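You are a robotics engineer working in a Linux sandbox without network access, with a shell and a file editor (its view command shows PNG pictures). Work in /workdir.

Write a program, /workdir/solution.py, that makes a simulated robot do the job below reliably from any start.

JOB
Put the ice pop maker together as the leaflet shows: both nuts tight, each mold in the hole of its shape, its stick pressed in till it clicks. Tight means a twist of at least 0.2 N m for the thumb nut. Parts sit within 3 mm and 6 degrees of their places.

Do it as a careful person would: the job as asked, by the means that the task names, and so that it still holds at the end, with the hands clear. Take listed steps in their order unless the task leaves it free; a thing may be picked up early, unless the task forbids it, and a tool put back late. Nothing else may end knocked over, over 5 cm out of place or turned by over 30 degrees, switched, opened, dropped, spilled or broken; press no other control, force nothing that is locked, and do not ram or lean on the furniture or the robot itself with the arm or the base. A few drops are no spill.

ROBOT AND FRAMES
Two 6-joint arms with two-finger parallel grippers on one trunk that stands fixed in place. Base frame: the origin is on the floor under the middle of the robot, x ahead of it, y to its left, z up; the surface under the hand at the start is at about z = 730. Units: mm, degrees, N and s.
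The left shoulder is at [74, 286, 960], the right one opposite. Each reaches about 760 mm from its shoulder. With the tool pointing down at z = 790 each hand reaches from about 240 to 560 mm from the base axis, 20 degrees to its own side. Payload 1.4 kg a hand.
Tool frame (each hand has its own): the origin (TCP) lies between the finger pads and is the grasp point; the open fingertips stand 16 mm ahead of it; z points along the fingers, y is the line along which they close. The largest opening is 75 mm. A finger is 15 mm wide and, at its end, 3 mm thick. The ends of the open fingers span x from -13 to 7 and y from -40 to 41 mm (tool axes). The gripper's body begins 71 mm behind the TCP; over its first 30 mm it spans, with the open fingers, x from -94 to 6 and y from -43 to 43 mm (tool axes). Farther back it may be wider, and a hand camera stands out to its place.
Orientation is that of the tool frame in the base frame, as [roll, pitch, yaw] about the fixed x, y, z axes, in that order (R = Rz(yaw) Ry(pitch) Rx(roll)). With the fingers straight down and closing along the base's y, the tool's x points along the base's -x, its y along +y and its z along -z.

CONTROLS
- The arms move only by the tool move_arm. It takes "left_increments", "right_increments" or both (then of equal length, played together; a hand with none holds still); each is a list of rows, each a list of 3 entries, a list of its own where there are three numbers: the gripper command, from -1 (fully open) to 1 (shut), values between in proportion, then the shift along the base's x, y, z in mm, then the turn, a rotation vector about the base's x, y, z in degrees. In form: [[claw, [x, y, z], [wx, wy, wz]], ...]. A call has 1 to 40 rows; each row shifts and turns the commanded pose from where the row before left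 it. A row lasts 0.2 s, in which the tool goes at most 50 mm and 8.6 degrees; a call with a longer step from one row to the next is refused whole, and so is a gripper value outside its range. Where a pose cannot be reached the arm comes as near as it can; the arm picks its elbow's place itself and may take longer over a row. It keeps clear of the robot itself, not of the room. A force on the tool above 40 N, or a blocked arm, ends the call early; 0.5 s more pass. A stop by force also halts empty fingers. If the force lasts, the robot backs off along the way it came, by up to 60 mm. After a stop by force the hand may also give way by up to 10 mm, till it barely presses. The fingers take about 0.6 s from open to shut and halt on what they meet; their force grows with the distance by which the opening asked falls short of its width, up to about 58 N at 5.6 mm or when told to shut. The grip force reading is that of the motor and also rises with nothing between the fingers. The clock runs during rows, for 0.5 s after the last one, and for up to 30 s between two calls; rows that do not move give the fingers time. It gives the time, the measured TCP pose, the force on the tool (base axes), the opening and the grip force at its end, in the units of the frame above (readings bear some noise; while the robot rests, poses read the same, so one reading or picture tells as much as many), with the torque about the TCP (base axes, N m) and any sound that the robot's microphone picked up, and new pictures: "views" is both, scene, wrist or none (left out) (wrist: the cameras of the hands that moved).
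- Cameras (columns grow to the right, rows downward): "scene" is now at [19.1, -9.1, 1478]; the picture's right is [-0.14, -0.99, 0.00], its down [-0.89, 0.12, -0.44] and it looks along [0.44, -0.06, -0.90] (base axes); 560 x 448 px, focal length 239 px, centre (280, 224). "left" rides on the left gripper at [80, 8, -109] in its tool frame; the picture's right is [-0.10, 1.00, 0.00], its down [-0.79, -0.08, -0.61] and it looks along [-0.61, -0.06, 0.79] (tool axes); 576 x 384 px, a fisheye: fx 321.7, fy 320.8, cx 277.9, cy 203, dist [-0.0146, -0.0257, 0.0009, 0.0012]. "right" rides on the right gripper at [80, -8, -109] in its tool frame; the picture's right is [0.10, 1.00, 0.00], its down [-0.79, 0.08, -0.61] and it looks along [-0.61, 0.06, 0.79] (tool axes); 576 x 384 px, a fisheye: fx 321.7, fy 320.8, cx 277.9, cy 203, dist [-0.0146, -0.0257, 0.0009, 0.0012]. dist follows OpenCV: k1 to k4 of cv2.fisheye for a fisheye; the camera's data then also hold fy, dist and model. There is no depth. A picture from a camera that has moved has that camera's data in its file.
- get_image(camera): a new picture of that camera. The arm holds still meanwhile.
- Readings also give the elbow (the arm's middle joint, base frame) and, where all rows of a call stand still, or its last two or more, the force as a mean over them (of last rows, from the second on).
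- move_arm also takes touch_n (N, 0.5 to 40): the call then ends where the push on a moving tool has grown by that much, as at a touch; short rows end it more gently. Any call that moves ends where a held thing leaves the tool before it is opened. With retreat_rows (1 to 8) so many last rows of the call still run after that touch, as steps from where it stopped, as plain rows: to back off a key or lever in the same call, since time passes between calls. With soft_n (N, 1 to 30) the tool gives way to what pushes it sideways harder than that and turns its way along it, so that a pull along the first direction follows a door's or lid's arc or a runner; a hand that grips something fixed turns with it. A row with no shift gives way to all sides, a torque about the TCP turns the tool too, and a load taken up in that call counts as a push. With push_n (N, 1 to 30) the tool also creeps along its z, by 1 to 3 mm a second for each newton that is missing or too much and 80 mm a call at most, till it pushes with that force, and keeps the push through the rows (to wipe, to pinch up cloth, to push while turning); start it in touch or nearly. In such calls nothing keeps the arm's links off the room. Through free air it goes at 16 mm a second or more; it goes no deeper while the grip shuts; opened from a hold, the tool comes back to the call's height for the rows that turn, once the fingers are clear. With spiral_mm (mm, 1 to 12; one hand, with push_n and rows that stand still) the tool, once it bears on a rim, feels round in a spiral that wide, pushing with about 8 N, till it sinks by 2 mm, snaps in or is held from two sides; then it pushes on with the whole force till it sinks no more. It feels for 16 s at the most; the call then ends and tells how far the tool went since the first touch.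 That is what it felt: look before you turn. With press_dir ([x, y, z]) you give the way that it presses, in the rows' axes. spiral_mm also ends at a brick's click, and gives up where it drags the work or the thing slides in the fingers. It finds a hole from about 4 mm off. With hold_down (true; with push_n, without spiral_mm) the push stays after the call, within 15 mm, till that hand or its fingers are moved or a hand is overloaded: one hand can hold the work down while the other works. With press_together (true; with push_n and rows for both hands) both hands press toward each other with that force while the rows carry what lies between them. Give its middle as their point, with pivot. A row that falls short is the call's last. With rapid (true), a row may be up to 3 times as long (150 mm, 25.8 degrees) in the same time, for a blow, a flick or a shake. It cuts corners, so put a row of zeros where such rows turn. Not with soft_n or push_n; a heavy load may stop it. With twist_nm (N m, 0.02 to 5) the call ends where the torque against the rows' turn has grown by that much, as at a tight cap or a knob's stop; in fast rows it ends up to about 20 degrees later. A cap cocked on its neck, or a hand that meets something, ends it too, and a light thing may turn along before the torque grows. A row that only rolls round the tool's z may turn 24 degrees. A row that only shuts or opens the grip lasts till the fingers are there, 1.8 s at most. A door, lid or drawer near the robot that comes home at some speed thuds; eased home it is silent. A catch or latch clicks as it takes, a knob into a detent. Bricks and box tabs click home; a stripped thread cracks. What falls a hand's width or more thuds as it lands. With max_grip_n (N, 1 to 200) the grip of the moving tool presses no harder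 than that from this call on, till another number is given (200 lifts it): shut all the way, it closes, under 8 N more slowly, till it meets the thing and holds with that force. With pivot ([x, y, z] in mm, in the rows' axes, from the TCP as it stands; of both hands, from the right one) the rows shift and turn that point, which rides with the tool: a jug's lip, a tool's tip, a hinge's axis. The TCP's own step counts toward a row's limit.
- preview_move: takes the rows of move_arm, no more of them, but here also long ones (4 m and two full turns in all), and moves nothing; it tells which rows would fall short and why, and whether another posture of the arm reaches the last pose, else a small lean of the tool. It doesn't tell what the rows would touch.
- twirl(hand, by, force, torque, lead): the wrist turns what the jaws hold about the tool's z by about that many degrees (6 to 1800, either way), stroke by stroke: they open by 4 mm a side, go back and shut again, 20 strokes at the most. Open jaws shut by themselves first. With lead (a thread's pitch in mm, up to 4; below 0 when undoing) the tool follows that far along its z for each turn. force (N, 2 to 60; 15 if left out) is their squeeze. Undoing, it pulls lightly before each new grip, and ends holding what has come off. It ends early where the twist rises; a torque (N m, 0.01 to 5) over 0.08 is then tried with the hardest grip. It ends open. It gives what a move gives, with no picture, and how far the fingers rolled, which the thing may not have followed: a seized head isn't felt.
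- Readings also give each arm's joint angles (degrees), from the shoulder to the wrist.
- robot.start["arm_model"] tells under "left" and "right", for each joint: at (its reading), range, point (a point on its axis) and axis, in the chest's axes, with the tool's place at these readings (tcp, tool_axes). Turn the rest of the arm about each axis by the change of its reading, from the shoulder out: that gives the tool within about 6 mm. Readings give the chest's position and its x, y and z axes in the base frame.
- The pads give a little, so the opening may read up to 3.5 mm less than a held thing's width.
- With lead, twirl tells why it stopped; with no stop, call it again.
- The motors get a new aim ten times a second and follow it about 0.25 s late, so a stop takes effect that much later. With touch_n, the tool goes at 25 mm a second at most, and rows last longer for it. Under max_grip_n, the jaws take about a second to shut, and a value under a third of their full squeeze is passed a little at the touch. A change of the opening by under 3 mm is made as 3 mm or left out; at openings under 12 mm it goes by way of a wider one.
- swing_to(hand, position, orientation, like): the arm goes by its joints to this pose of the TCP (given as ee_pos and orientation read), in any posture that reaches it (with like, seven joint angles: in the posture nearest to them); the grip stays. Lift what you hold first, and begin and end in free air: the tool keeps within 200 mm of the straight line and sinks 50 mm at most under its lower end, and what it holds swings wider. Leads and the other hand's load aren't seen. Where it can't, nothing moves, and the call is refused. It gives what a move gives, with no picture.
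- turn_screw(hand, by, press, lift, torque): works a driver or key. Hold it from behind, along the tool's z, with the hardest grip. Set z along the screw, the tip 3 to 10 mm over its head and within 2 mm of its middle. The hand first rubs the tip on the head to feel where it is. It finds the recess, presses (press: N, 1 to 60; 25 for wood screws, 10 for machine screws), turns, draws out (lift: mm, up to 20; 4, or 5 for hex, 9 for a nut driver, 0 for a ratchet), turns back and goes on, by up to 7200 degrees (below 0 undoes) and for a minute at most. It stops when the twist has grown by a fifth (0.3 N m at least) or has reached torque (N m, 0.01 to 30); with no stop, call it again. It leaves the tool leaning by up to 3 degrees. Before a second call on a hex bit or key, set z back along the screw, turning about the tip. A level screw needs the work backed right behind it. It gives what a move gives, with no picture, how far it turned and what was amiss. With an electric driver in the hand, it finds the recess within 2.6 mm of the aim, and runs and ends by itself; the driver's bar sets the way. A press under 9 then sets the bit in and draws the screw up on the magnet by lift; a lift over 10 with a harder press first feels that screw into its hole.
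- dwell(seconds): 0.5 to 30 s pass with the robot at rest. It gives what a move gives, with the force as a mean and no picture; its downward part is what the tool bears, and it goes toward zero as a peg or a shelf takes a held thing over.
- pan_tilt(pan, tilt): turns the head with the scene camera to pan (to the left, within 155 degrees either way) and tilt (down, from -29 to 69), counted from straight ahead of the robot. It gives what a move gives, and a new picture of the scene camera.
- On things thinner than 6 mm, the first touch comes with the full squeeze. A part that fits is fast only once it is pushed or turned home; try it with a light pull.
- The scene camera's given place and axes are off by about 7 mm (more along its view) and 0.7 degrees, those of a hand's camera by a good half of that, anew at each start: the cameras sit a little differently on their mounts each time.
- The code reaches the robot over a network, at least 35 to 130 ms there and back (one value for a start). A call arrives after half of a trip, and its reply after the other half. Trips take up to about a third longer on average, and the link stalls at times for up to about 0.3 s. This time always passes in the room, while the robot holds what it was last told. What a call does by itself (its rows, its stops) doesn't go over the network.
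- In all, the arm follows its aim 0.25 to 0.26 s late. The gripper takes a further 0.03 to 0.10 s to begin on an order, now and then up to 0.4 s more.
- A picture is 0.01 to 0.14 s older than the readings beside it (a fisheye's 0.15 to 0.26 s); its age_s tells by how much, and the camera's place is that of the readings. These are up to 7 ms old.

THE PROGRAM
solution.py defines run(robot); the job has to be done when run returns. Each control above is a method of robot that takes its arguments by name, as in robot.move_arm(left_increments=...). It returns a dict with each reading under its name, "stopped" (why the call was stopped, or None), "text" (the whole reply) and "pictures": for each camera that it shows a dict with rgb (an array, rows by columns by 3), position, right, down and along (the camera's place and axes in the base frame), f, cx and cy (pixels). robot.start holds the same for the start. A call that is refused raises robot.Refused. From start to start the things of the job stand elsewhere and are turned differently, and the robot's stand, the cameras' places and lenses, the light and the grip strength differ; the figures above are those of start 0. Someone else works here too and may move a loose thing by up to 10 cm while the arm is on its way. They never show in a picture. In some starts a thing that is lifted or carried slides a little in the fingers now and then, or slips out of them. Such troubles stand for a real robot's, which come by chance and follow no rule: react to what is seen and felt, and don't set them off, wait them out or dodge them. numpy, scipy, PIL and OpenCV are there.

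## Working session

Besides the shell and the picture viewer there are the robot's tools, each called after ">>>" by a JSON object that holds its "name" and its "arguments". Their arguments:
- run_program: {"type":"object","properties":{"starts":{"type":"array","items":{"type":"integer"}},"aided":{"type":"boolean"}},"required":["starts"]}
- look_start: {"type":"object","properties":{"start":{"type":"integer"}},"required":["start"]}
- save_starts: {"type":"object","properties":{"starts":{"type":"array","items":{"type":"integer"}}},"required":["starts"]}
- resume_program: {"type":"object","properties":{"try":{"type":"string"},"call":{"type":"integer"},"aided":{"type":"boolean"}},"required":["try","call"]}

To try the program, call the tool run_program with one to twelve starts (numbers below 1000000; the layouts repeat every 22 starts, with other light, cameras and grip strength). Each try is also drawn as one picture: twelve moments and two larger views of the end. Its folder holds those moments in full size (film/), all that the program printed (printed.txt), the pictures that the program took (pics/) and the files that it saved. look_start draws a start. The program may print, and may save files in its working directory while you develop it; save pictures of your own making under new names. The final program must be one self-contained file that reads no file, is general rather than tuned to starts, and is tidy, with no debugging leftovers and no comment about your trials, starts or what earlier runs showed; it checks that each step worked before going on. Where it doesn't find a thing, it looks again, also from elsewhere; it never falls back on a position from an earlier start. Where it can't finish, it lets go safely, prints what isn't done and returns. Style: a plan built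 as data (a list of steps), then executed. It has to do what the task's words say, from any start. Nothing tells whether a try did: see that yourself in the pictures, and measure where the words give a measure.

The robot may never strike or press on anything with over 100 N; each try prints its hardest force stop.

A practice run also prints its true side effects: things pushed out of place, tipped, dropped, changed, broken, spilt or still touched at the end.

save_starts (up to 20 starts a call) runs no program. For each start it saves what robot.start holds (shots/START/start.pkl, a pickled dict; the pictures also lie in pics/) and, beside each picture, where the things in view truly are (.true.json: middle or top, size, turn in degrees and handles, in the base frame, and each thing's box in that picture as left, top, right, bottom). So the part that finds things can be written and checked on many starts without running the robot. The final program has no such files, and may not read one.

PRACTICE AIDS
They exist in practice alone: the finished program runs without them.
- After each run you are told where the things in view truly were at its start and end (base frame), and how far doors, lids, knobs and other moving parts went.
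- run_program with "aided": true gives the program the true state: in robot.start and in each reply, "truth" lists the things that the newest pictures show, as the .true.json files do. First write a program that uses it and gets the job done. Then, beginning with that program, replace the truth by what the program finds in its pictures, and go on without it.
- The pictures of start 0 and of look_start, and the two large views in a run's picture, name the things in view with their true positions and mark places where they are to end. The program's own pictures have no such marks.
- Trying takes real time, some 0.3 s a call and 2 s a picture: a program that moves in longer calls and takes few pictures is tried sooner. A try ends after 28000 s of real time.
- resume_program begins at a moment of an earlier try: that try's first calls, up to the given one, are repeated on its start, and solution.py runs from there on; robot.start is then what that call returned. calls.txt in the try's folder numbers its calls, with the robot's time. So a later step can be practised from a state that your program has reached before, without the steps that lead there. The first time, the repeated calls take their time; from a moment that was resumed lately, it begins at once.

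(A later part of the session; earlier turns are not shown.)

```bash
cd /workdir; cat src/a_geom.py src/b_shapes.py
```

```text
"""Assembles the ice pop maker: stands, plate, nuts, molds and sticks, in the leaflet's order.

Every picture refines one estimate of the arms' errors and of the parts' poses, by fitting models
of the parts to their edges. Grasps and paths are chosen against that estimate.
Units are mm, degrees and N; a pose is a 4 x 4 matrix.
"""
import itertools
import math

import cv2
import numpy as np
from scipy.spatial import ConvexHull
from scipy.spatial.transform import Rotation

# ------------------------------------------------------------------ poses and arm kinematics

RAD = math.pi / 180
X, Y, Z = np.eye(3)
DOWN = np.diag([-1.0, 1.0, -1.0])
HANDS = ("left", "right")
SIDE = {"left": -1, "right": 1}
OTHER = {"left": "right", "right": "left"}
ARM_FOOT = {hand: np.array([60.0, -300.0 * side, 960.0]) for hand, side in SIDE.items()}
JOINT_RANGE = np.array([[-148, 173], [-30, 118], [2, 160], [-88, 88], [2, 178], [-118, 118]], float)
UPPER_ARM, FOREARM, WRIST = 264.0, np.array([245.0, 0.0, 60.0]), 74.0
WRIST_TO_TCP = np.array([44.0, 0.0, 166.3])
FULL_OPEN = 75.0


def norm(v):
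    return np.sqrt((np.asarray(v) ** 2).sum(-1))


def unit(v):
    return v / np.maximum(norm(v), 1e-12)[..., None]


def skew(v):
    return np.array([[0.0, -v[2], v[1]], [v[2], 0.0, -v[0]], [-v[1], v[0], 0.0]])


def turn(rotation_vector):
    return cv2.Rodrigues(np.asarray(rotation_vector, float) * RAD)[0]


def turn_of(R):
    return Rotation.from_matrix(R).as_rotvec(degrees=True)


def rot_x(angle):
    return turn(X * angle)


def rot_y(angle):
    return turn(Y * angle)


def rot_z(angle):
    return turn(Z * angle)


def pose(R=np.eye(3), at=(0, 0, 0)):
    T = np.eye(4)
    T[:3, :3], T[:3, 3] = R, at
    return T


def invert(T):
    return pose(T[:3, :3].T, -T[:3, 3] @ T[:3, :3])


def apply(T, points):
    return np.asarray(points, float) @ T[:3, :3].T + T[:3, 3]


def shifted(T, by):
    return pose(T[:3, :3], T[:3, 3] + by)


def twist(change, about=np.zeros(3)):
    """The pose that shifts by change[:3] and turns by change[3:] about a point."""
    R = turn(change[3:])
    return pose(R, change[:3] + about - R @ about)


def gap(A, B):
    """The shift and the turn that lead from pose A to pose B."""
    return B[:3, 3] - A[:3, 3], turn_of(B[:3, :3] @ A[:3, :3].T)


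def between(A, B, mm, degrees):
    """Poses along the straight way from A to B, B included, at most mm and degrees apart."""
    shift, rotation = gap(A, B)
    n = max(1, math.ceil(max(norm(shift) / mm, norm(rotation) / degrees)))
    return [pose(turn(rotation * i / n) @ A[:3, :3], A[:3, 3] + shift * i / n) for i in range(1, n + 1)]


def angle(a, b):
    return math.degrees(math.acos(np.clip(unit(a) @ unit(b), -1, 1)))


def azimuth(v):
    return math.degrees(math.atan2(v[1], v[0]))


def links(hand, q):
    """The tool's pose at joint angles q, a point on each joint's axis, and the axes."""
    side = SIDE[hand]
    R = rot_z(side * q[0])
    shoulder = ARM_FOOT[hand] + 20 * R[:, 0]
    elbow = shoulder + R @ rot_y(q[1]) @ Z * UPPER_ARM
    bend = elbow + R @ rot_y(q[1] + q[2] - 90) @ FOREARM
    R4 = R @ rot_y(q[1] + q[2] + q[3] - 180)
    wrist = bend - WRIST * R4[:, 2]
    tool = R4 @ rot_x(-side * (q[4] - 90)) @ rot_z(-side * q[5]) @ DOWN
    points = np.array([ARM_FOOT[hand], shoulder, elbow, bend, wrist, wrist])
    axes = np.array([side * Z, R[:, 1], R[:, 1], R[:, 1], -side * R4[:, 0], side * tool[:, 2]])
    return pose(tool, wrist + tool @ WRIST_TO_TCP), points, axes


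def joints(hand, T):
    """Joint angles for tool poses (... x 4 x 4), and the degrees left to the nearest limit."""
    side, R = SIDE[hand], T[..., :3, :3]
    wrist = T[..., :3, 3] - R @ WRIST_TO_TCP - ARM_FOOT[hand]
    swing = np.arctan2(wrist[..., 1], wrist[..., 0])
    c, s = np.cos(swing)[..., None], np.sin(swing)[..., None]
    M = R @ DOWN
    out, across, up = c * M[..., 0, :] + s * M[..., 1, :], c * M[..., 1, :] - s * M[..., 0, :], M[..., 2, :]
    pitch = np.arctan2(out[..., 2], up[..., 2])
    lean = np.arcsin(np.clip(-across[..., 2], -1, 1))
    roll = np.arctan2(across[..., 0], across[..., 1])
    reach = np.hypot(wrist[..., 0], wrist[..., 1]) + WRIST * np.sin(pitch) - 20
    rise = wrist[..., 2] + WRIST * np.cos(pitch)
    fore = norm(FOREARM)
    cosine = (reach ** 2 + rise ** 2 - UPPER_ARM ** 2 - fore ** 2) / (2 * UPPER_ARM * fore)
    bend = np.arccos(np.clip(cosine, -1, 1))
    lift = np.arctan2(reach, rise) - np.arctan2(fore * np.sin(bend), UPPER_ARM + fore * np.cos(bend))
    elbow = bend + math.atan2(FOREARM[2], FOREARM[0])
    q = np.stack([side * swing, lift, elbow, pitch + math.pi - lift - elbow,
                  math.pi / 2 + side * lean, side * roll], -1) / RAD
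    room = np.minimum(q - JOINT_RANGE[:, 0], JOINT_RANGE[:, 1] - q).min(-1)
    return q, np.minimum(room, np.where(cosine < 1, bend / RAD - 14, -14 - 100 * (cosine - 1)))
# ------------------------------------------------------------------ shapes


def ring(length, width, radius, z, centre=(0, 0)):
    """A level rectangle with rounded corners, anticlockwise."""
    radius = min(radius, length / 2, width / 2)
    count = 1 if radius == 0 else 8 if radius == length / 2 else 5
    arcs = []
    for k, (sx, sy) in enumerate(((1, 1), (-1, 1), (-1, -1), (1, -1))):
        a = (k + np.linspace(0, 1, count)) * math.pi / 2
        arcs.append(np.c_[sx * (length / 2 - radius) + radius * np.cos(a) + centre[0],
                          sy * (width / 2 - radius) + radius * np.sin(a) + centre[1], np.full(count, z)])
    points = np.vstack(arcs)
    return points[norm(points - np.roll(points, 1, 0)) > 1e-6]


def slab(length, width, low, high, radius=0, centre=(0, 0)):
    return np.vstack([ring(length, width, radius, low, centre), ring(length, width, radius, high, centre)])


def block(xs, ys, zs):
    return np.array(list(itertools.product(xs, ys, zs)), float)


def strew(a, b, step):
    """Points along the segment from a to b, and the share of a step that each stands for."""
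    count = max(1, round(norm(b - a) / step))
    return a + (b - a) * ((np.arange(count) + 0.5) / count)[:, None], norm(b - a) / count / step


class Solid:
    """A convex solid, given by its corners."""

    def __init__(self, corners):
        self.hull = ConvexHull(corners)
        self.corners = corners[self.hull.vertices]
        keep = np.unique(np.round(self.hull.equations / (1, 1, 1, 30), 3), axis=0, return_index=True)[1]
        self.normals, self.offsets = self.hull.equations[keep, :3], self.hull.equations[keep, 3]
        self.low, self.high = self.corners.min(0), self.corners.max(0)
        self.centre = (self.low + self.high) / 2
        self.radius = norm(self.corners - self.centre).max()

    def distance(self, points):
        return (points @ self.normals.T + self.offsets).max(-1)

    def creases(self):
        hull = self.hull
        for face, (corners, neighbours) in enumerate(zip(hull.simplices, hull.neighbors)):
            for k, other in enumerate(neighbours):
                n1, n2 = hull.equations[face, :3], hull.equations[other, :3]
                if other > face and n1 @ n2 < 0.9995:
                    yield hull.points[corners[k - 1]], hull.points[corners[k - 2]], n1, n2


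class Shape:
    """A union of convex solids. Rims outline pockets; holes go through the first solid."""

    def __init__(self, colour, solids, rims=(), holes=(), step=3.0):
        self.colour, self.step = colour, step
        self.solids = [Solid(corners) for corners in solids]
        self.corners = np.vstack([solid.corners for solid in self.solids])
        self.low, self.high = self.corners.min(0), self.corners.max(0)
        self.centre = (self.low + self.high) / 2
        self.radius = norm(self.corners - self.centre).max()
        self.holes = [Solid(np.vstack([loop + 50 * Z, loop - 50 * Z])) for loop in holes]
        edges = [(k, *crease) for k, solid in enumerate(self.solids) for crease in solid.creases()]
        loops = [(loop, Z) for loop in (*rims, *holes)]
        loops += [(loop * (1, 1, 0) + self.solids[0].low * Z, -Z) for loop in holes]
        for loop, face in loops:
            edges += [(-1, a, b, face, unit(np.cross(Z, b - a))) for a, b in zip(loop, np.roll(loop, -1, 0))]
        rows = []
        for owner, a, b, n1, n2 in edges:
            points, share = strew(a, b, step)
            rows.append(np.c_[points, np.tile(np.r_[unit(b - a), n1, n2, share, owner], (len(points), 1))])
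        rows = np.vstack(rows)
        for k, solid in enumerate(self.solids):
            rows = rows[(solid.distance(rows[:, :3]) > 0.05) | (rows[:, 13] == k) | (rows[:, 13] < 0)]
        self.points, self.tangents, self.faces_a, self.faces_b = np.split(rows[:, :12], 4, axis=1)
        self.shares = rows[:, 12]

    def depth(self, eye, rays, swell=-0.15):
        """How far unit rays from the eye go before they meet the shape."""
        depth = np.full(len(rays), np.inf)
        for k, solid in enumerate(self.solids):
            to_centre = solid.centre - eye
            i = np.flatnonzero(to_centre @ to_centre - (rays @ to_centre) ** 2 < (solid.radius + swell + 1) ** 2)
            if not len(i):
                continue
            slope = rays[i] @ solid.normals.T
            cut = (swell - solid.normals @ eye - solid.offsets) / np.where(abs(slope) < 1e-9, 1e-9, slope)
            enter = np.where(slope < -1e-9, cut, 0).max(1).clip(0)
            leave = np.where(slope < -1e-9, np.inf, cut).min(1)
            hit = enter < leave
            i, enter, leave = i[hit], enter[hit], leave[hit]
            for hole in self.holes if k == 0 else ():
                spread = np.maximum(hole.distance(eye + rays[i] * enter[:, None]),
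                                    hole.distance(eye + rays[i] * leave[:, None]))
                enter[spread < 0] = np.inf
            depth[i] = np.minimum(depth[i], enter)
        return depth

    def distance(self, points, within):
        """The distance of points from the shape, where that is less than within."""
        distance = np.full(len(points), float(within))
        for k, solid in enumerate(self.solids):
            i = np.flatnonzero(((points > solid.low - within) & (points < solid.high + within)).all(1))
            if len(i):
                own = solid.distance(points[i])
                for hole in self.holes if k == 0 else ():
                    own = np.maximum(own, -hole.distance(points[i]))
                distance[i] = np.minimum(distance[i], own)
        return distance
```

```bash
cd /workdir; cat src/c_camera.py dev/cat.py dev/lib.py
```

```text
# ------------------------------------------------------------------ pictures and edges

# For each colour: a feature of the chromaticity that is high on it, the least value that it has
# on the thing, and the least drop across the thing's outline.
COLOURS = {
    "red": (lambda r, g, b, light: r - g, 0.22, 0.10),
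    "green": (lambda r, g, b, light: g - r, 0.08, 0.08),
    "yellow": (lambda r, g, b, light: np.minimum(r, g) - b - np.maximum(r - g - 0.14, 0), 0.21, 0.06),
    "blue": (lambda r, g, b, light: b - r, 0.17, 0.09),
    "sky": (lambda r, g, b, light: b - r, 0.05, 0.06),
    "white": (lambda r, g, b, light: np.minimum(light, 0.3) - abs(r - b) - abs(2 * g - r - b) / 2, 0.16, 0.04),
    "wood": (lambda r, g, b, light: g - b + 0.12 * light, 0.13, 0.03),
    "dark": (lambda r, g, b, light: -0.4 * light - abs(r - b) - abs(2 * g - r - b) / 2, -0.26, 0.06),
}


def feature(colour, rgb):
    total = rgb.sum(-1) + 12
    return COLOURS[colour][0](*np.moveaxis(rgb, -1, 0) / total, total / 777)


def ramp(value, low, high):
    return np.clip((value - low) / (high - low), 0, 1)


def sample(image, pixels, how=cv2.INTER_LINEAR):
    """The image's values at an array of pixels (rows x columns x 2)."""
    return cv2.remap(image, pixels.astype(np.float32), None, how, borderMode=cv2.BORDER_REPLICATE)


class Picture:
    """A picture with its lens; T is the camera's pose."""

    def __init__(self, name, data):
        self.name, self.rgb = name, data["rgb"].astype(np.float32)
        self.focal = np.array([data["f"], data.get("fy", data["f"])])
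        self.middle = np.array([data["cx"], data["cy"]])
        self.lens = data.get("dist")
        self.size = np.array(self.rgb.shape[1::-1])
        R = Rotation.from_matrix(np.c_[data["right"], data["down"], data["along"]]).as_matrix()
        self.told = self.T = pose(R, data["position"])
        self.covered = np.zeros(self.rgb.shape[:2], np.float32)

    def bent(self, a):
        k, square = self.lens, a * a
        return a * (1 + square * (k[0] + square * (k[1] + square * (k[2] + square * k[3]))))

    def pixels(self, points):
        p = (points - self.T[:3, 3]) @ self.T[:3, :3]
        if self.lens is None:
            return p[..., :2] / np.maximum(p[..., 2:], 1) * self.focal + self.middle
        off = np.hypot(p[..., 0], p[..., 1]) + 1e-9
        scale = self.bent(np.minimum(np.arctan2(off, p[..., 2]), 1.5)) / off
        return p[..., :2] * scale[..., None] * self.focal + self.middle

    def rays(self, pixels):
        flat = (pixels - self.middle) / self.focal
        if self.lens is None:
            return unit(np.c_[flat, np.ones(len(flat))]) @ self.T[:3, :3].T
        a = off = norm(flat) + 1e-9
        for _ in range(8):
            a = a + off - self.bent(a)
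        return np.c_[flat * (np.sin(a) / off)[:, None], np.cos(a)] @ self.T[:3, :3].T

    def at_height(self, pixels, z):
        rays = self.rays(pixels)
        return self.T[:3, 3] + rays * ((z - self.T[2, 3]) / np.minimum(rays[:, 2], -1e-3))[:, None]

    def shows(self, pixels):
        """Whether pixels lie within the picture and beside what the robot covers."""
        inside = ((pixels > 4) & (pixels < self.size - 5)).all(-1) & (norm((pixels - self.middle) / self.focal) < 1.4)
        whole = np.clip(pixels + 0.5, 0, self.size - 1).astype(int)
        return inside & (self.covered[whole[..., 1], whole[..., 0]] == 0)


def depth_of(shape, T, eye, rays):
    """How far rays from the eye go before they meet a shape at pose T."""
    depth = np.full(len(rays), np.inf)
    to_centre = apply(T, shape.centre) - eye
    near = to_centre @ to_centre - (rays @ to_centre) ** 2 < (shape.radius + 1) ** 2
    if near.any():
        depth[near] = shape.depth(apply(invert(T), eye), rays[near] @ T[:3, :3])
    return depth


class Edges:
    """The edges of a shape that a picture should show: outlines, and borders of lit top faces."""

    def __init__(self, picture, shape, T, others):
        self.picture, self.shape = picture, shape
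        eye = picture.T[:3, 3]
        to_eye = apply(invert(T), eye) - shape.points
        front_a, front_b = (to_eye * shape.faces_a).sum(1) > 0, (to_eye * shape.faces_b).sum(1) > 0
        up_a, up_b = shape.faces_a @ T[2, :3], shape.faces_b @ T[2, :3]
        outline = front_a != front_b
        lit = (np.maximum(up_a * front_a, up_b * front_b) > 0.8) & (abs(up_a - up_b) > 0.6)
        i = np.flatnonzero(outline | lit)
        i = i[picture.shows(picture.pixels(apply(T, shape.points[i])))]
        points = apply(T, shape.points[i])
        distance, rays = norm(points - eye), unit(points - eye)
        darker = (shape.faces_a[i] - shape.faces_b[i]) * np.sign(up_b - up_a)[i, None]
        away = np.where(outline[i, None], shape.faces_a[i] + shape.faces_b[i], darker) @ T[:3, :3].T
        across = np.cross(rays, shape.tangents[i] @ T[:3, :3].T)
        spacing = norm(across) * shape.shares[i] * shape.step * picture.focal[0] / distance
        across = unit(across) * np.sign((across * away).sum(1))[:, None]
        outer = unit(rays + across * 2.5 / picture.focal[0])
        seen = depth_of(shape, T, eye, rays) > distance - 1.5
        behind = depth_of(shape, T, eye, outer)
        alike = np.isfinite(behind)
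        for other, T_other in others:
            j = np.flatnonzero(seen)
            both = depth_of(other, T_other, eye, np.vstack([rays[j], outer[j]])).reshape(2, -1)
            seen[j] = (both[0] > distance[j] - 1.5) & (both[1] > distance[j] - 8)
            alike[j] = np.where(both[1] < behind[j], other.colour == shape.colour, alike[j])
            behind[j] = np.minimum(behind[j], both[1])
        by_colour = outline[i] & ~alike
        keep = seen & (by_colour | lit[i])
        self.index, self.by_colour = i[keep], by_colour[keep]
        self.across = across[keep] @ T[:3, :3]
        self.weights = np.minimum(spacing[keep] / 4, 1.0)

    def search(self, T, reach):
        """Looks across each edge, up to reach pixels either way, for steps of the right kind."""
        picture, shape = self.picture, self.shape
        points = apply(T, shape.points[self.index])
        pixels = picture.pixels(points)
        slopes = np.stack([picture.pixels(points + 0.01 * axis) - pixels for axis in (X, Y, Z)], 2) / 0.01
        along = unit((slopes @ (shape.tangents[self.index] @ T[:3, :3].T)[..., None])[..., 0])
        normal = along[:, ::-1] * (1, -1)
        normal *= np.sign((normal * (slopes @ (self.across @ T[:3, :3].T)[..., None])[..., 0]).sum(1))[:, None]
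        self.slopes = (normal[..., None] * slopes).sum(1)
        self.centre = apply(T, shape.centre)
        self.jacobian = np.c_[self.slopes, np.cross(points - self.centre, self.slopes) * RAD]
        offsets = np.arange(-math.ceil(reach) - 2.5, math.ceil(reach) + 2.6, 0.5)
        line = pixels[:, None] + normal[:, None] * offsets[:, None]
        rgb = sum(sample(picture.rgb, line + along[:, None] * aside, cv2.INTER_CUBIC) for aside in (-1.2, 0, 1.2)) / 3
        rgb = rgb.clip(0)
        step = rgb[:, 5:-3] - rgb[:, 3:-5]
        strength = np.where(self.by_colour[:, None], norm(step), -step.sum(2) / math.sqrt(3))
        value, (least, drop) = feature(shape.colour, rgb), COLOURS[shape.colour][1:]
        inside, outside = value[:, 1:-9], value[:, 9:-1]
        gate = np.where(self.by_colour[:, None], ramp(inside - outside, drop / 2, drop), 1.0)
        gate *= ramp(np.maximum(inside, value[:, 3:-7]), least - 0.05, least) * picture.shows(line[:, 5:-5])
        before, peak, after = strength[:, :-2], strength[:, 1:-1], strength[:, 2:]
        top = (peak > before) & (peak >= after)
        self.found = offsets[5:-5] + top * 0.25 * (before - after) / np.minimum(before - 2 * peak + after, -1e-6)
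        self.trust = top * gate * ramp(peak, 3, 12) * (1 + peak / 30)
        best = np.argsort(-self.trust, axis=1)[:, :6]
        self.found, self.trust = np.take_along_axis(self.found, best, 1), np.take_along_axis(self.trust, best, 1)

    def match(self, expected, spread):
        """Where each edge most likely lies, given where it is expected, and its weight."""
        odds = self.trust * np.exp(-0.5 * ((self.found - expected[:, None]) / spread) ** 2)
        total = odds.sum(1) + 1e-9
        return (odds * self.found).sum(1) / total, self.weights * total / (total + 0.25)
from lib import *
D=dict(
 mr_a=40,mr_a0=31,ms_a=36,ms_r=8,ms_a0=27,ms_r0=3.5,mf_a=48,mf_b=26,mf_r=8,mf_a0=38.5,mf_b0=17,mf_r0=3.5,m_zc=71,m_tc=3,m_wall=2,m_c=3.5,m_d=0.01,m_h=89,
 p_t=5,p_r=12,p_hx=66,p_hy=43,p_hr=40.6,p_hs=36.6,p_hsr=8.3,p_hfa=48.6,p_hfb=26.6,p_hfr=8.3,p_sx=118,p_sd=6.6,p_ta=46,p_tb=10,p_a=272,p_b=154,p_th=23,
 b_h=20,b_e=6,b_r=8,b_sa=19,b_sb=63,b_ia=13,b_ib=57,b_sx=118,b_sh=35,b_a=280,b_b=160,
 s_h=71,s_d=6,s_t=88,s_a=12,s_b=56,
 n_r=12.7,n_h=19,
 k_bl=55,k_pl=7,k_ct=3,k_bw=11,k_bt=3,k_hw=21.7,k_hw0=15.3,k_ht=11,k_hr=8.2,k_in=4.3,k_ch=1.5,k_r=42,k_s=40,k_sr=10,k_fa=52,k_fb=30,k_fr=10,k_top=108,
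 r_x0=280,r_x1=500,r_y0=-390,r_y1=-245,r_z=801,r_t=5,r_w=8,r_wx=4.,r_wy=0.01,r_hd=14.4,
 t_x0=245,t_x1=535,t_y0=-505,t_y1=-235,h_a=64,h_b=20,h_h=12,
 l_x0=245,l_x1=535,l_y0=105,l_y1=385)
def mold(d,col,a,b,r,a0,b0,r0):
    zc,tc,c,w,e=d['m_zc'],d['m_tc'],d['m_c'],d['m_wall'],d['m_d']
    return Shape(col,[np.vstack([ring(a0,b0,r0,0),ring(a-e,b-e,r-e/2,zc+1)]),slab(a,b,zc+1,d['m_h'],r),slab(a+2*c,b+2*c,zc,zc+tc,r+c)],[ring(a-2*w,b-2*w,r-w,d['m_h'])])
def stick(d,col,a,b,r):
    z0=d['k_bl'];z1=z0+d['k_pl'];z2=z1+d['k_ct'];i=d['k_in'];hw,hr=d['k_hw']/2,d['k_hr'];j=i+d['k_ch']
    t=np.linspace(0,np.pi/2,5);prof=np.vstack([[d['k_hw0']/2,z2],np.c_[hw-hr+hr*np.cos(t),d['k_top']-hr+hr*np.sin(t)]])
    H=np.array([(sx*x,sy*d['k_ht']/2,z) for x,z in prof for sx in (1,-1) for sy in (1,-1)])
    return Shape(col,[slab(d['k_bw'],d['k_bt'],0,z0),np.vstack([slab(a-2*i,b-2*i,z0+2.5,z1,r-i),ring(a-2*j,b-2*j,r-j,z0)]),slab(a,b,z1,z2,r),H])
def rect(x0,x1,y0,y1,z0,z1): return block((x0,x1),(y0,y1),(z0,z1))
def build(n,d):
    if n=='mr': a,b=d['mr_a'],d['mr_a0'];return mold(d,'red',a,a,a/2,b,b,b/2)
    if n=='ms': return mold(d,'yellow',d['ms_a'],d['ms_a'],d['ms_r'],d['ms_a0'],d['ms_a0'],d['ms_r0'])
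    if n=='mf': return mold(d,'green',*[d['mf_'+k] for k in 'a b r a0 b0 r0'.split()])
    if n=='kr': return stick(d,'red',d['k_r'],d['k_r'],d['k_r']/2)
    if n=='ks': return stick(d,'yellow',d['k_s'],d['k_s'],d['k_sr'])
    if n=='kf': return stick(d,'green',d['k_fa'],d['k_fb'],d['k_fr'])
    if n=='p':
        t=d['p_t'];H=[];Rm=[]
        for s in (1,-1):
            x,y=s*d['p_hx'],s*d['p_hy']
            H+=[ring(d['p_hr'],d['p_hr'],d['p_hr']/2,t,(x,y)),ring(d['p_hs'],d['p_hs'],d['p_hsr'],t,(0,y)),ring(d['p_hfa'],d['p_hfb'],d['p_hfr'],t,(-x,y))];Rm.append(ring(d['p_sd'],d['p_sd'],d['p_sd']/2,t,(s*d['p_sx'],0)))
        return Shape('white',[slab(d['p_a'],d['p_b'],0,t,d['p_r']),slab(d['p_ta'],d['p_tb'],t,d['p_th'])],Rm,H)
    if n=='b':
        e,h,r,a,b=d['b_e'],d['b_h'],d['b_r'],d['b_a'],d['b_b'];R=[]
        for t in np.linspace(0,np.pi/2,4):
            i=e*(1-np.cos(t));z=e*(1-np.sin(t));R+=[ring(a-2*i,b-2*i,max(r-i,.5),z),ring(a-2*i,b-2*i,max(r-i,.5),h-z)]
        Xs=(-d['b_sx'],d['b_sx'])
        return Shape('sky',[np.vstack(R)]+[slab(d['b_sa'],d['b_sb'],h,d['b_sh'],0,(x,0)) for x in Xs],[ring(d['b_ia'],d['b_ib'],0,d['b_sh'],(x,0)) for x in Xs])
    if n=='s': return Shape('white',[slab(d['s_a'],d['s_b'],0,d['s_h']),slab(d['s_d'],d['s_d'],d['s_h'],d['s_t'],d['s_d']/2)])
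    if n=='n': return Shape('blue',[slab(2*d['n_r'],2*d['n_r'],0,d['n_h'],d['n_r'])])
    if n=='r':
        x0,x1,y0,y1,z,t,w,ix,iy=[d['r_'+k] for k in 'x0 x1 y0 y1 z t w wx wy'.split()]
        S=[rect(d['t_x0'],d['t_x1'],d['t_y0'],d['t_y1'],730,738),rect(x0,x1,y0,y1,z-t,z),rect(x0+ix,x0+ix+w,y0+iy,y1-iy,738,z-t),rect(x1-ix-w,x1-ix,y0+iy,y1-iy,738,z-t)]
        S+=[slab(d['h_a'],d['h_b'],738,738+d['h_h'],0,(x,-450)) for x in (390,485)]
        return Shape('wood',S,[ring(d['r_hd'],d['r_hd'],d['r_hd']/2,z,(x,y)) for x in (315,390,465) for y in (-280,-355)])
    if n=='l': return Shape('wood',[rect(d['l_x0'],d['l_x1'],d['l_y0'],d['l_y1'],730,738)])
OWN={'m':['mr','ms','mf'],'mr':['mr'],'ms':['ms'],'mf':['mf'],'p':['p'],'b':['b'],'s':['s'],'n':['n'],'k':['kr','ks','kf'],'r':['r'],'t':['r'],'h':['r'],'l':['l']}
import glob,os,pickle,sys,time
import numpy as np
np.set_printoptions(precision=2,suppress=True,linewidth=170)
for _f in sorted(glob.glob('/workdir/src/*.py')): exec(compile(open(_f).read(),_f,'exec'))
def grid(ims,n):
    H=max(i.shape[0] for i in ims);W=max(i.shape[1] for i in ims)
    ims=[np.pad(i,((0,H-i.shape[0]),(0,W-i.shape[1]),(0,0))) for i in ims]
    while len(ims)%n: ims.append(ims[0]*0)
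    return np.vstack([np.hstack(ims[i:i+n]) for i in range(0,len(ims),n)])
```

View /workdir/start0/pics/000_scene.png

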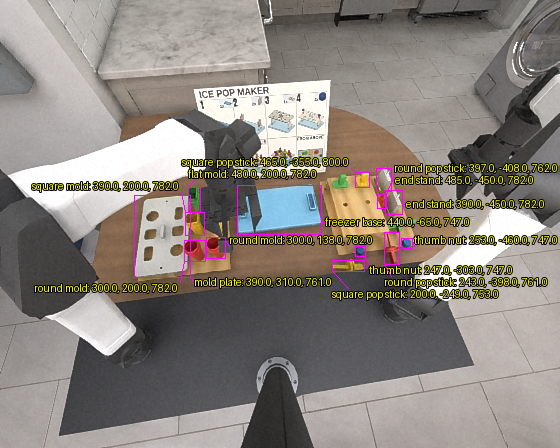

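```bash
cd /workdir; cat dev/xlib.py dev/ba2.py dev/show.py dev/t10.py; ls runs; cat shots/0/pics/000_scene.true.json | head -60
```

```text
import numpy as np, pickle, time, math
from scipy.spatial.transform import Rotation as Rot
np.set_printoptions(precision=2,suppress=True,linewidth=160)
def rotv(v): return Rot.from_rotvec(np.asarray(v,float),degrees=True).as_matrix()
def vec(R): return Rot.from_matrix(R).as_rotvec(degrees=True)
def rpy(a): return Rot.from_euler('xyz',a,degrees=True).as_matrix()
def Rz(a):
    c,s=math.cos(math.radians(a)),math.sin(math.radians(a));return np.array([[c,-s,0],[s,c,0],[0,0,1.]])
def Ry(a):
    c,s=math.cos(math.radians(a)),math.sin(math.radians(a));return np.array([[c,0,s],[0,1.,0],[-s,0,c]])
def Rx(a):
    c,s=math.cos(math.radians(a)),math.sin(math.radians(a));return np.array([[1.,0,0],[0,c,-s],[0,s,c]])
def pose(R=np.eye(3),p=(0,0,0)):
    T=np.eye(4);T[:3,:3]=R;T[:3,3]=p;return T
inv=np.linalg.inv
DOWN=np.diag([-1.,1,-1])
SG={'left':-1,'right':1}
LIM=np.array([[-148,173],[-88,118],[2,175],[-88,88],[2,178],[-118,118.]])
def fk(h,q):
    s=SG[h]
    T=pose(Rz(s*q[0]),(60,-300*s,960))@pose(Ry(q[1]),(20,0,0))@pose(Ry(q[2]-90),(0,0,264))@pose(Ry(q[3]-90),(245,0,60))
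    return T@pose(Rx(-s*(q[4]-90))@Rz(-s*q[5]),(0,0,-74))@pose(DOWN,(-44,0,-166.3))
def ik(h,T,margin=2):
    s=SG[h];R=T[:3,:3]
    W=T[:3,3]-R@(44,0,166.3)-(60,-300*s,960)
    a1=math.degrees(math.atan2(W[1],W[0]))
    M=Rz(-a1)@R@DOWN
    ph,a5,a6=Rot.from_matrix(M).as_euler('YXZ',degrees=True)
    P=Rz(-a1)@W+Ry(ph)@(0,0,74.)-(20,0,0)
    d=math.hypot(P[0],P[2]);L1,L2=264,math.hypot(245,60)
    c=(d*d-L1*L1-L2*L2)/(2*L1*L2)
    if abs(c)>0.995: return None
    e=math.acos(c)
    j2=math.degrees(math.atan2(P[0],P[2])-math.atan2(L2*math.sin(e),L1+L2*math.cos(e)))
    j3=math.degrees(e+math.atan2(60,245))
    q=np.array([s*a1,j2,j3,ph+180-j2-j3,90-s*a5,-s*a6])
    if (q<LIM[:,0]+margin).any() or (q>LIM[:,1]-margin).any(): return None
    return q
def cam_pose(c): return pose(np.c_[c['right'],c['down'],c['along']],c['position'])
class X:
    def __init__(s,robot):
        s.r=robot;s.log=[];s.last=robot.start;s.log.append(('start',{},robot.start))
        s.cmd={h:s.T(h) for h in SG};s.claw={h:1-2*robot.start[h+'_gripper_width']/75 for h in SG}
        for h in SG: s.claw[h]=float(np.clip(s.claw[h],-1,1))
    def T(s,h): return pose(rpy(s.last[h+'_orientation']),s.last[h+'_ee_pos'])
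    def q(s,h): return np.delete(s.last[h+'_joint angles'],2)
    def call(s,name,**k):
        o=getattr(s.r,name)(**k);s.log.append((name,dict(k,cmd={h:s.cmd[h].copy() for h in SG}),o))
        if 'left_ee_pos' in o: s.last=o
        if o.get('stopped'): print('STOPPED',name,o['stopped'])
        return o
    def rows(s,h,Ts,**k):
        rows=[]
        for T in Ts:
            rows.append([s.claw[h],(T[:3,3]-s.cmd[h][:3,3]).tolist(),vec(T[:3,:3]@s.cmd[h][:3,:3].T).tolist()]);s.cmd[h]=T.copy()
        for i in range(0,len(rows),40):
            o=s.call('move_arm',**{h+'_increments':rows[i:i+40]},**k)
            if o['stopped']: break
        return o
    def line(s,h,T,mm=30,deg=6,hold=0,**k):
        A=s.cmd[h];w=vec(T[:3,:3]@A[:3,:3].T);d=T[:3,3]-A[:3,3]
        n=max(1,int(np.ceil(max(np.linalg.norm(d)/mm,np.linalg.norm(w)/deg))))
        return s.rows(h,[pose(rotv(w*i/n)@A[:3,:3],A[:3,3]+d*i/n) for i in range(1,n+1)]+[T]*hold,**k)
    def joint(s,h,T,hold=2,**k):
        q0=ik(h,s.cmd[h],-5);q1=ik(h,T)
        if q1 is None: print('unreachable',h,T[:3,3]);return None
        n=1
        while True:
            Ts=[fk(h,q0+(q1-q0)*i/n) for i in range(n+1)]
            if all(np.linalg.norm(a[:3,3]-b[:3,3])<40 and np.linalg.norm(vec(a[:3,:3]@b[:3,:3].T))<7.5 for a,b in zip(Ts,Ts[1:])): break
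            n+=1
        return s.rows(h,Ts[1:]+[T]*hold,**k)
    def grip(s,h,w,n=4,**k):
        s.claw[h]=float(np.clip(1-2*w/75,-1,1));return s.rows(h,[s.cmd[h]]*n,**k)
    def rep(s,h,tag=''):
        T=s.T(h);o=s.last
        print(tag,h,'t',o['time'],'pos',T[:3,3],'err',T[:3,3]-s.cmd[h][:3,3],vec(T[:3,:3]@s.cmd[h][:3,:3].T),'F',o[h+'_wrist_force'],o[h+'_torque'],'w',o[h+'_gripper_width'],o[h+'_grip_force'])
    def save(s,name='log.pkl'): pickle.dump(s.log,open(name,'wb'))
def tool_R(az,tilt=0,side=0,roll=0):
    return Rz(az)@Ry(-tilt)@Rx(side)@Rz(roll)@DOWN
def view_T(target,dist,R,ang=20):
    d=R@np.array([-math.sin(math.radians(ang)),0,math.cos(math.radians(ang))])
    return pose(R,np.array(target)-d*dist-R@(80,0,-109))
from cat import *
import scipy.sparse as sp
from scipy.spatial import cKDTree
def rd(o,h): return joints(h,pose(Rotation.from_euler('xyz',o[h+'_orientation'],degrees=True).as_matrix(),o[h+'_ee_pos']))[0]
def gripmask(L,h):
    ims=[o['pictures'][h]['rgb'].max(2) for n,k,o in L if h in o.get('pictures',{}) and o.get(h+'_gripper_width',75)>74]
    m=np.percentile(ims,85,axis=0);m=m<np.percentile(m[370:,200:380],90)*1.25+8
    return cv2.dilate(m.astype(np.uint8),np.ones((7,7))).astype(np.float32)
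L=pickle.load(open('runs/005_start0/log.pkl','rb'));L4=pickle.load(open('runs/004_start0/log.pkl','rb'));M={h:gripmask(L[:57],h) for h in HANDS}
views=[]
for tag,LL in (('5',L[:57]),('4',L4[:27])):
    for i,(n,k,o) in enumerate(LL):
        for h in HANDS:
            if h in o.get('pictures',{}) and not(tag=='4' and i in (0,15,16,17)):
                c=Picture(h,o['pictures'][h]);c.q=rd(o,h);c.qprev=rd(LL[i-1][2] if 'time' in LL[i-1][2] else LL[i-2][2],h) if i else c.q;c.mount=invert(links(h,c.q)[0])@c.told;c.tag=(tag,i);c.covered=M[h];views.append(c)
d=dict(D)
if os.path.exists('dev/ba2.pkl'): d0,lay,Ts=pickle.load(open('dev/ba2.pkl','rb'));d.update(d0)
else: _,lay,Ts=pickle.load(open('dev/ba.pkl','rb'))
for c,T in zip(views,Ts): c.T=T
FIX='p_a p_b b_a b_b k_ch m_d r_wy'.split()
def shapes(d): return {n:build(n,d) for n in set(l[0] for l in lay)}
def draw(c,objs,sc,crop=None):
    im=cv2.resize(c.rgb[...,::-1].astype(np.uint8),None,fx=sc,fy=sc,interpolation=cv2.INTER_CUBIC)
    for k,(sh,T) in enumerate(objs):
        e=Edges(c,sh,T,objs[:k]+objs[k+1:])
        for u,b in zip((c.pixels(apply(T,sh.points[e.index]))+.5)*sc-.5,e.by_colour): cv2.circle(im,tuple((u*16).astype(int).tolist()),20,(255,0,255) if b else (0,0,0),-1,cv2.LINE_AA,4)
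    if crop is not None: im=im[int(crop[1]*sc):int(crop[3]*sc),int(crop[0]*sc):int(crop[2]*sc)]
    return im[::-1,::-1].copy()
if __name__=='__main__':
    for a in sys.argv[2:]:
        k,v=a.split('=');d[k]=float(v);FIX.append(k)
    keys=[k for k in d if k not in FIX];free=[i for i,l in enumerate(lay) if l[2]]
    for K in eval(sys.argv[1]):
        S=shapes(d);objs=[(S[n],T) for n,T,f in lay];dS={}
        for j,k in enumerate(keys):
            for n in OWN[k.split('_')[0]]:
                s2=build(n,dict(d,**{k:d[k]+.02}));f=lambda s: np.c_[s.points,(s.faces_a+s.faces_b)*2]
                dist,ii=cKDTree(f(s2)).query(f(S[n]));dp=(s2.points[ii]-S[n].points)/.02;dp-=S[n].tangents*(dp*S[n].tangents).sum(1)[:,None];dp[norm(dp)>3]=0
                dS.setdefault(n,[]).append((j,dp))
        N=len(keys)+6*len(free)+6*len(views);blocks=[]
        for v,c in enumerate(views):
            for k,(n,T,fr) in enumerate(lay):
                e=Edges(c,S[n],T,objs[:k]+objs[k+1:]);i=e.index
                if len(i)<5: continue
                e.search(T,K);P=apply(T,S[n].points[i]);G=e.slopes;J=np.zeros((len(i),N))
                for j,dp in dS.get(n,[]): J[:,j]=(G*(dp[i]@T[:3,:3].T)).sum(1)
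                o=len(keys)+6*len(free)+6*v;J[:,o:o+6]=-np.c_[G,np.cross(P-c.T[:3,3],G)*RAD]
                if fr: o=len(keys)+6*free.index(k);J[:,o:o+6]=e.jacobian
                blocks.append((sp.csr_matrix(J),e,n))
        x=np.zeros(N);J=sp.vstack([b[0] for b in blocks])
        for sg in np.array([.6,.5,.4,.35,.3,.25])*K:
            tw=[e.match(Jb@x,sg) for Jb,e,n in blocks];t=np.concatenate([a for a,b in tw]);w=np.concatenate([b for a,b in tw])
            H=(J.T@J.multiply(w[:,None])).toarray()+np.diag([10.]*len(keys)+[1]*(N-len(keys)));x=np.linalg.solve(H,J.T@(w*t))
        r=t-J@x;st={}
        for (Jb,e,n),(a,b) in zip(blocks,tw):
            for kind in (True,False):
                m=e.by_colour==kind;st.setdefault((n,kind),[]).append([e.weights[m].sum(),b[m].sum(),(b*(a-Jb@x))[m].sum(),(b*(a-Jb@x)**2)[m].sum()])
        print('K',K,'rms',np.sqrt((w*r*r).sum()/w.sum()).round(3),w.sum().round())
        for j,k in enumerate(keys): d[k]+=x[j]
        for j,k in enumerate(free):
            n,T,f=lay[k];o=len(keys)+6*j;lay[k]=(n,twist(x[o:o+6],apply(T,S[n].centre))@T,f)
        for v,c in enumerate(views): o=len(keys)+6*len(free)+6*v;c.T=twist(x[o:o+6],c.T[:3,3])@c.T
    print(' '.join(f'{k}={v:.1f}' for k,v in d.items()))
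    for k,v in sorted(st.items()): v=np.sum(v,0)+1e-9;print(k,f'n {v[0]:.0f} sup {v[1]/v[0]:.2f} bias {v[2]/v[1]:.2f} rms {np.sqrt(v[3]/v[1]):.2f}',end=' | ')
    print()
    for k in free: n,T,f=lay[k];print(n,apply(T,S[n].centre),np.degrees(np.arccos(T[2,2])).round(1),T[:3,2],T[:3,0])
    pickle.dump((d,lay,[c.T for c in views]),open('dev/ba2.pkl','wb'))
import pickle,cv2,numpy as np,sys
def pics(run):
    L=pickle.load(open(f'{run}/log.pkl','rb'));return L
if __name__=='__main__':
    L=pics(sys.argv[1]);out=sys.argv[2];sc=float(sys.argv[3]);ims=[]
    for a in sys.argv[4:]:
        i,_,c=a.partition(':');P=L[int(i)][2]['pictures'];c=c or list(P)[0]
        im=P[c]['rgb'][...,::-1]
        if c!='scene': im=im[::-1,::-1]
        else: im=cv2.resize(im,(576,384))
        im=cv2.resize(im,None,fx=sc,fy=sc,interpolation=cv2.INTER_CUBIC).copy();cv2.putText(im,a,(5,25),0,.8,(0,255,255),2);ims.append(im)
    n=2 if sc>1 else 3
    while len(ims)%n: ims.append(ims[0]*0)
    cv2.imwrite(out,np.vstack([np.hstack(ims[i:i+n]) for i in range(0,len(ims),n)]))
from ba import *
from scipy.optimize import least_squares
for h in SG:
    V=[c for c in views if c.h==h];mount=V[0].mount
    def rot_about(T,p,w): return twist(np.r_[0,0,0,w],p)@T
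    def m_joint(x,q): return fk(h,q+x[:6])
    def m_keep(x,q): return pose(fk(h,q+x[:6])[:3,:3],fk(h,q)[:3,3])
    def m_both(x,q): return pose(fk(h,q+x[:6])[:3,:3],fk(h,q+x[6:12])[:3,3])
    def m_tool(x,q): return fk(h,q+x[:6])@twist(x[6:12])
    def m_base(x,q): return twist(x[6:12],np.array([60,-300*SG[h],960]))@fk(h,q+x[:6])
    def m_all(x,q): return twist(x[6:12],np.array([60,-300*SG[h],960]))@fk(h,q+x[:6])@twist(x[12:18])
    for f,n in ((m_joint,6),(m_keep,6),(m_both,12),(m_tool,12),(m_base,12),(m_all,18)):
        def res(x,pr=1):
            out=[]
            for c in V:
                T=f(x[6:],c.q)@twist(x[:6])@mount;out.append(np.r_[apply(T,np.array([0,0,200.]))-apply(c.T,np.array([0,0,200.])),vec(T[:3,:3]@c.T[:3,:3].T)*3])
            return np.concatenate(out+[x[:6]/[3,3,3,.3,.3,.3],x[6:]/30]*pr)
        x=least_squares(res,np.zeros(6+n),loss='soft_l1').x;r=res(x,0).reshape(-1,6);print(h,f.__name__,'rms',np.sqrt((r**2).mean(0)),'med',np.median(abs(r),0),'\n     ',x)
    if h=='right':
        for c in V[::2]:
            T=c.T@inv(mount);T0=fk(h,c.q);print(c.tag,c.q.round(),T[:3,3]-T0[:3,3],vec(T[:3,:3]@T0[:3,:3].T),ik(h,T,-30)-c.q)
002_start1
004_start0
005_start0
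005_start21
005_start8
006_start0
{"time_s": 0.0, "things": [{"name": "freezer base", "centre": [440.0, -65.0, 747.0], "size": [280.0, 160.0, 35.0], "yaw": -90.0, "tilt": 0, "foot_top_z": [730.0, 765.0], "box": [237, 185, 321, 234]}, {"name": "end stand", "centre": [390.0, -450.0, 782.0], "size": [12.0, 56.0, 88.0], "yaw": -90.0, "tilt": 0, "foot_top_z": [738.0, 826.0], "box": [385, 190, 402, 214]}, {"name": "end stand", "centre": [485.0, -450.0, 782.0], "size": [12.0, 56.0, 88.0], "yaw": -90.0, "tilt": 0, "foot_top_z": [738.0, 826.0], "box": [376, 168, 391, 191]}, {"name": "mold plate", "centre": [390.0, 310.0, 761.0], "size": [272.0, 154.0, 23.0], "yaw": 0.0, "tilt": 0, "foot_top_z": [750.0, 773.0], "box": [134, 195, 190, 277]}, {"name": "round mold", "centre": [300.0, 200.0, 782.0], "size": [46.0, 46.0, 89.0], "yaw": 0.0, "tilt": 0, "foot_top_z": [738.0, 827.0], "box": [184, 240, 205, 261]}, {"name": "round mold", "centre": [300.0, 138.0, 782.0], "size": [46.0, 46.0, 89.0], "yaw": 0.0, "tilt": 0, "foot_top_z": [738.0, 827.0], "box": [206, 237, 225, 258]}, {"name": "square mold", "centre": [390.0, 200.0, 782.0], "size": [44.0, 44.0, 89.0], "yaw": 0.0, "tilt": 0, "foot_top_z": [738.0, 827.0], "box": [185, 212, 204, 235]}, {"name": "square mold", "centre": [390.0, 138.0, 782.0], "size": [44.0, 44.0, 89.0], "yaw": 0.0, "tilt": 0, "foot_top_z": [738.0, 827.0]}, {"name": "flat mold", "centre": [480.0, 200.0, 782.0], "size": [56.0, 34.0, 89.0], "yaw": 0.0, "tilt": 0, "foot_top_z": [738.0, 827.0], "box": [188, 187, 200, 212]}, {"name": "flat mold", "centre": [480.0, 138.0, 782.0], "size": [56.0, 34.0, 89.0], "yaw": 0.0, "tilt": 0, "foot_top_z": [738.0, 827.0]}, {"name": "thumb nut", "centre": [253.0, -460.0, 747.0], "size": [27.0, 27.0, 19.0], "yaw": -173.0, "tilt": 0, "foot_top_z":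 [738.0, 757.0], "box": [401, 238, 412, 248]}, {"name": "thumb nut", "centre": [247.0, -303.0, 747.0], "size": [27.0, 27.0, 19.0], "yaw": -158.0, "tilt": 0, "foot_top_z": [738.0, 757.0], "box": [355, 246, 365, 256]}, {"name": "round pop stick", "centre": [397.0, -408.0, 762.0], "size": [42.0, 42.0, 108.0], "yaw": -39.0, "tilt": 107, "foot_top_z": [726.0, 797.0], "box": [377, 194, 386, 208]}, {"name": "round pop stick", "centre": [243.0, -398.0, 761.0], "size": [42.0, 42.0, 108.0], "yaw": -180.0, "tilt": 116, "foot_top_z": [717.0, 804.0], "box": [384, 232, 399, 264]}, {"name": "square pop stick", "centre": [465.0, -355.0, 800.0], "size": [40.0, 40.0, 108.0], "yaw": -90.0, "tilt": 0, "foot_top_z": [746.0, 854.0], "box": [355, 172, 369, 187]}, {"name": "square pop stick", "centre": [200.0, -249.0, 753.0], "size": [40.0, 40.0, 108.0], "yaw": 176.0, "tilt": 108, "foot_top_z": [717.0, 789.0], "box": [332, 260, 364, 271]}]}
```

```bash
cd /workdir; ls start0 start0/pics pics | head -30; python3 - <<'E'
import json,glob
for s in range(22):
    seen={}
    for f in sorted(glob.glob(f'shots/{s}/pics/*.true.json')):
        for t in json.load(open(f))['things']:
            seen[(t['name'],tuple(t['centre']))]=t
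    b=[t for t in seen.values() if t['name']=='freezer base'][0]
    st=[t for t in seen.values() if t['name']=='end stand']
    dx=min(t['centre'][0] for t in st)-390;dy=st[0]['centre'][1]+450
    print(s,'shift',dx,dy,'base',b['centre'][:2],b['yaw'],'| nuts',[(t['centre'][0]-dx,t['centre'][1]-dy,t['centre'][2],t['tilt']) for t in seen.values() if 'nut' in t['name']],'| sticks',[(t['name'][0],int(t['centre'][0]-dx),int(t['centre'][1]-dy),int(t['centre'][2]),int(t['yaw']),t['tilt']) for t in seen.values() if 'stick' in t['name'] and t['tilt']>0])
E
```

```text
pics:

start0:
pics

start0/pics:
000_left.json
000_left.png
000_right.json
000_right.png
000_scene.json
000_scene.png
0 shift 0.0 0.0 base [440.0, -65.0] -90.0 | nuts [(253.0, -460.0, 747.0, 0), (247.0, -303.0, 747.0, 0)] | sticks [('r', 397, -408, 762, -39, 107), ('r', 243, -398, 761, -180, 116), ('s', 200, -249, 753, 176, 108)]
1 shift 50.0 0.0 base [490.0, -65.0] -90.0 | nuts [(294.0, -421.0, 747.0, 0), (232.0, -386.0, 744.0, 20)] | sticks [('r', 247, -236, 762, 90, 119)]
2 shift 50.0 0.0 base [490.0, -65.0] -90.0 | nuts [(258.0, -341.0, 747.0, 0), (267.0, -444.0, 747.0, 0)] | sticks [('s', 229, -252, 752, -149, 105)]
3 shift 150.0 0.0 base [562.0, -61.0] -88.0 | nuts [(233.0, -475.0, 744.0, 21), (264.0, -338.0, 747.0, 0)] | sticks [('r', 320, -440, 762, 83, 107), ('s', 208, -275, 753, 175, 108)]
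4 shift 100.0 50.0 base [540.0, -15.0] -90.0 | nuts [(235.0, -264.0, 744.0, 24)] | sticks [('r', 214, -379, 754, -171, 110), ('s', 262, -474, 760, 52, 105)]
5 shift 0.0 50.0 base [440.0, -15.0] -90.0 | nuts [(235.0, -360.0, 744.0, 23), (239.0, -421.0, 745.0, 33)] | sticks [('r', 328, -496, 762, -63, 119)]
6 shift 50.0 0.0 base [469.0, -59.0] -90.0 | nuts [(310.0, -480.0, 747.0, 0), (266.0, -377.0, 747.0, 0)] | sticks [('r', 249, -279, 762, -121, 119)]
7 shift 50.0 -100.0 base [465.0, -161.0] -88.0 | nuts [(327.0, -481.0, 747.0, 0), (275.0, -480.0, 747.0, 0)] | sticks [('r', 221, -393, 754, 131, 107), ('s', 396, -399, 760, 125, 105)]
8 shift 50.0 100.0 base [490.0, 35.0] -90.0 | nuts [(303.0, -459.0, 747.0, 0), (386.0, -410.0, 747.0, 0)] | sticks [('s', 231, -270, 752, 132, 105), ('f', 222, -348, 750, 17, 99)]
9 shift 100.0 0.0 base [540.0, -65.0] -90.0 | nuts [(234.0, -319.0, 744.0, 22), (266.0, -272.0, 747.0, 0)] | sticks [('r', 333, -393, 762, 34, 107)]
10 shift 0.0 0.0 base [440.0, -65.0] -90.0 | nuts [(260.0, -410.0, 747.0, 0), (324.0, -456.0, 747.0, 0)] | sticks [('s', 467, -402, 760, -32, 105)]
11 shift 100.0 100.0 base [540.0, 35.0] -90.0 | nuts [(253.0, -379.0, 747.0, 0), (232.0, -477.0, 744.0, 20)] | sticks [('r', 365, -395, 762, 177, 107)]
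12 shift 0.0 -100.0 base [440.0, -165.0] -90.0 | nuts [(315.0, -420.0, 747.0, 0), (275.0, -480.0, 747.0, 0)] | sticks [('r', 231, -411, 754, -170, 107)]
13 shift 100.0 0.0 base [540.0, -65.0] -90.0 | nuts [(276.0, -408.0, 747.0, 0), (327.0, -479.0, 747.0, 0)] | sticks [('r', 194, -244, 754, -166, 110), ('s', 215, -313, 753, 154, 108)]
14 shift 50.0 100.0 base [490.0, 35.0] -90.0 | nuts [(315.0, -420.0, 747.0, 0), (247.0, -447.0, 747.0, 0)] | sticks [('r', 249, -329, 762, 80, 107), ('r', 386, -285, 762, -70, 107), ('s', 226, -215, 753, 123, 109)]
15 shift 0.0 -100.0 base [440.0, -165.0] -90.0 | nuts [(231.0, -471.0, 739.0, 0), (300.0, -482.0, 747.0, 0)] | sticks [('r', 273, -347, 799, -84, 5)]
16 shift 100.0 -100.0 base [540.0, -165.0] -90.0 | nuts [(260.0, -450.0, 747.0, 0), (319.0, -482.0, 747.0, 0)] | sticks [('s', 461, -399, 760, -39, 105), ('s', 258, -288, 760, -113, 105)]
17 shift -50.0 50.0 base [390.0, -15.0] -90.0 | nuts [(236.0, -444.0, 744.0, 25), (306.0, -467.0, 747.0, 0)] | sticks [('r', 255, -334, 762, 77, 107), ('s', 459, -398, 760, -35, 105), ('s', 249, -260, 761, -151, 117)]
18 shift 0.0 50.0 base [440.0, -15.0] -90.0 | nuts [(315.0, -420.0, 747.0, 0), (324.0, -471.0, 747.0, 0)] | sticks [('r', 246, -273, 762, -119, 119), ('r', 272, -340, 799, -131, 4), ('s', 257, -424, 760, -83, 105)]
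19 shift 100.0 50.0 base [540.0, -15.0] -90.0 | nuts [(322.0, -471.0, 747.0, 0), (234.0, -304.0, 744.0, 22)] | sticks [('r', 345, -407, 762, -112, 107), ('s', 260, -255, 760, -92, 105)]
20 shift -50.0 -50.0 base [390.0, -115.0] -90.0 | nuts [(318.0, -484.0, 747.0, 0), (261.0, -463.0, 747.0, 0)] | sticks [('r', 320, -404, 762, 109, 107), ('r', 256, -305, 762, 92, 107), ('s', 250, -388, 760, -29, 105), ('s', 454, -396, 760, 128, 105)]
21 shift -11.0 -52.0 base [440.0, -115.0] -90.0 | nuts [(233.0, -252.0, 743.0, 87), (287.0, -448.0, 747.0, 0)] | sticks [('r', 255, -375, 762, 145, 119)]
```

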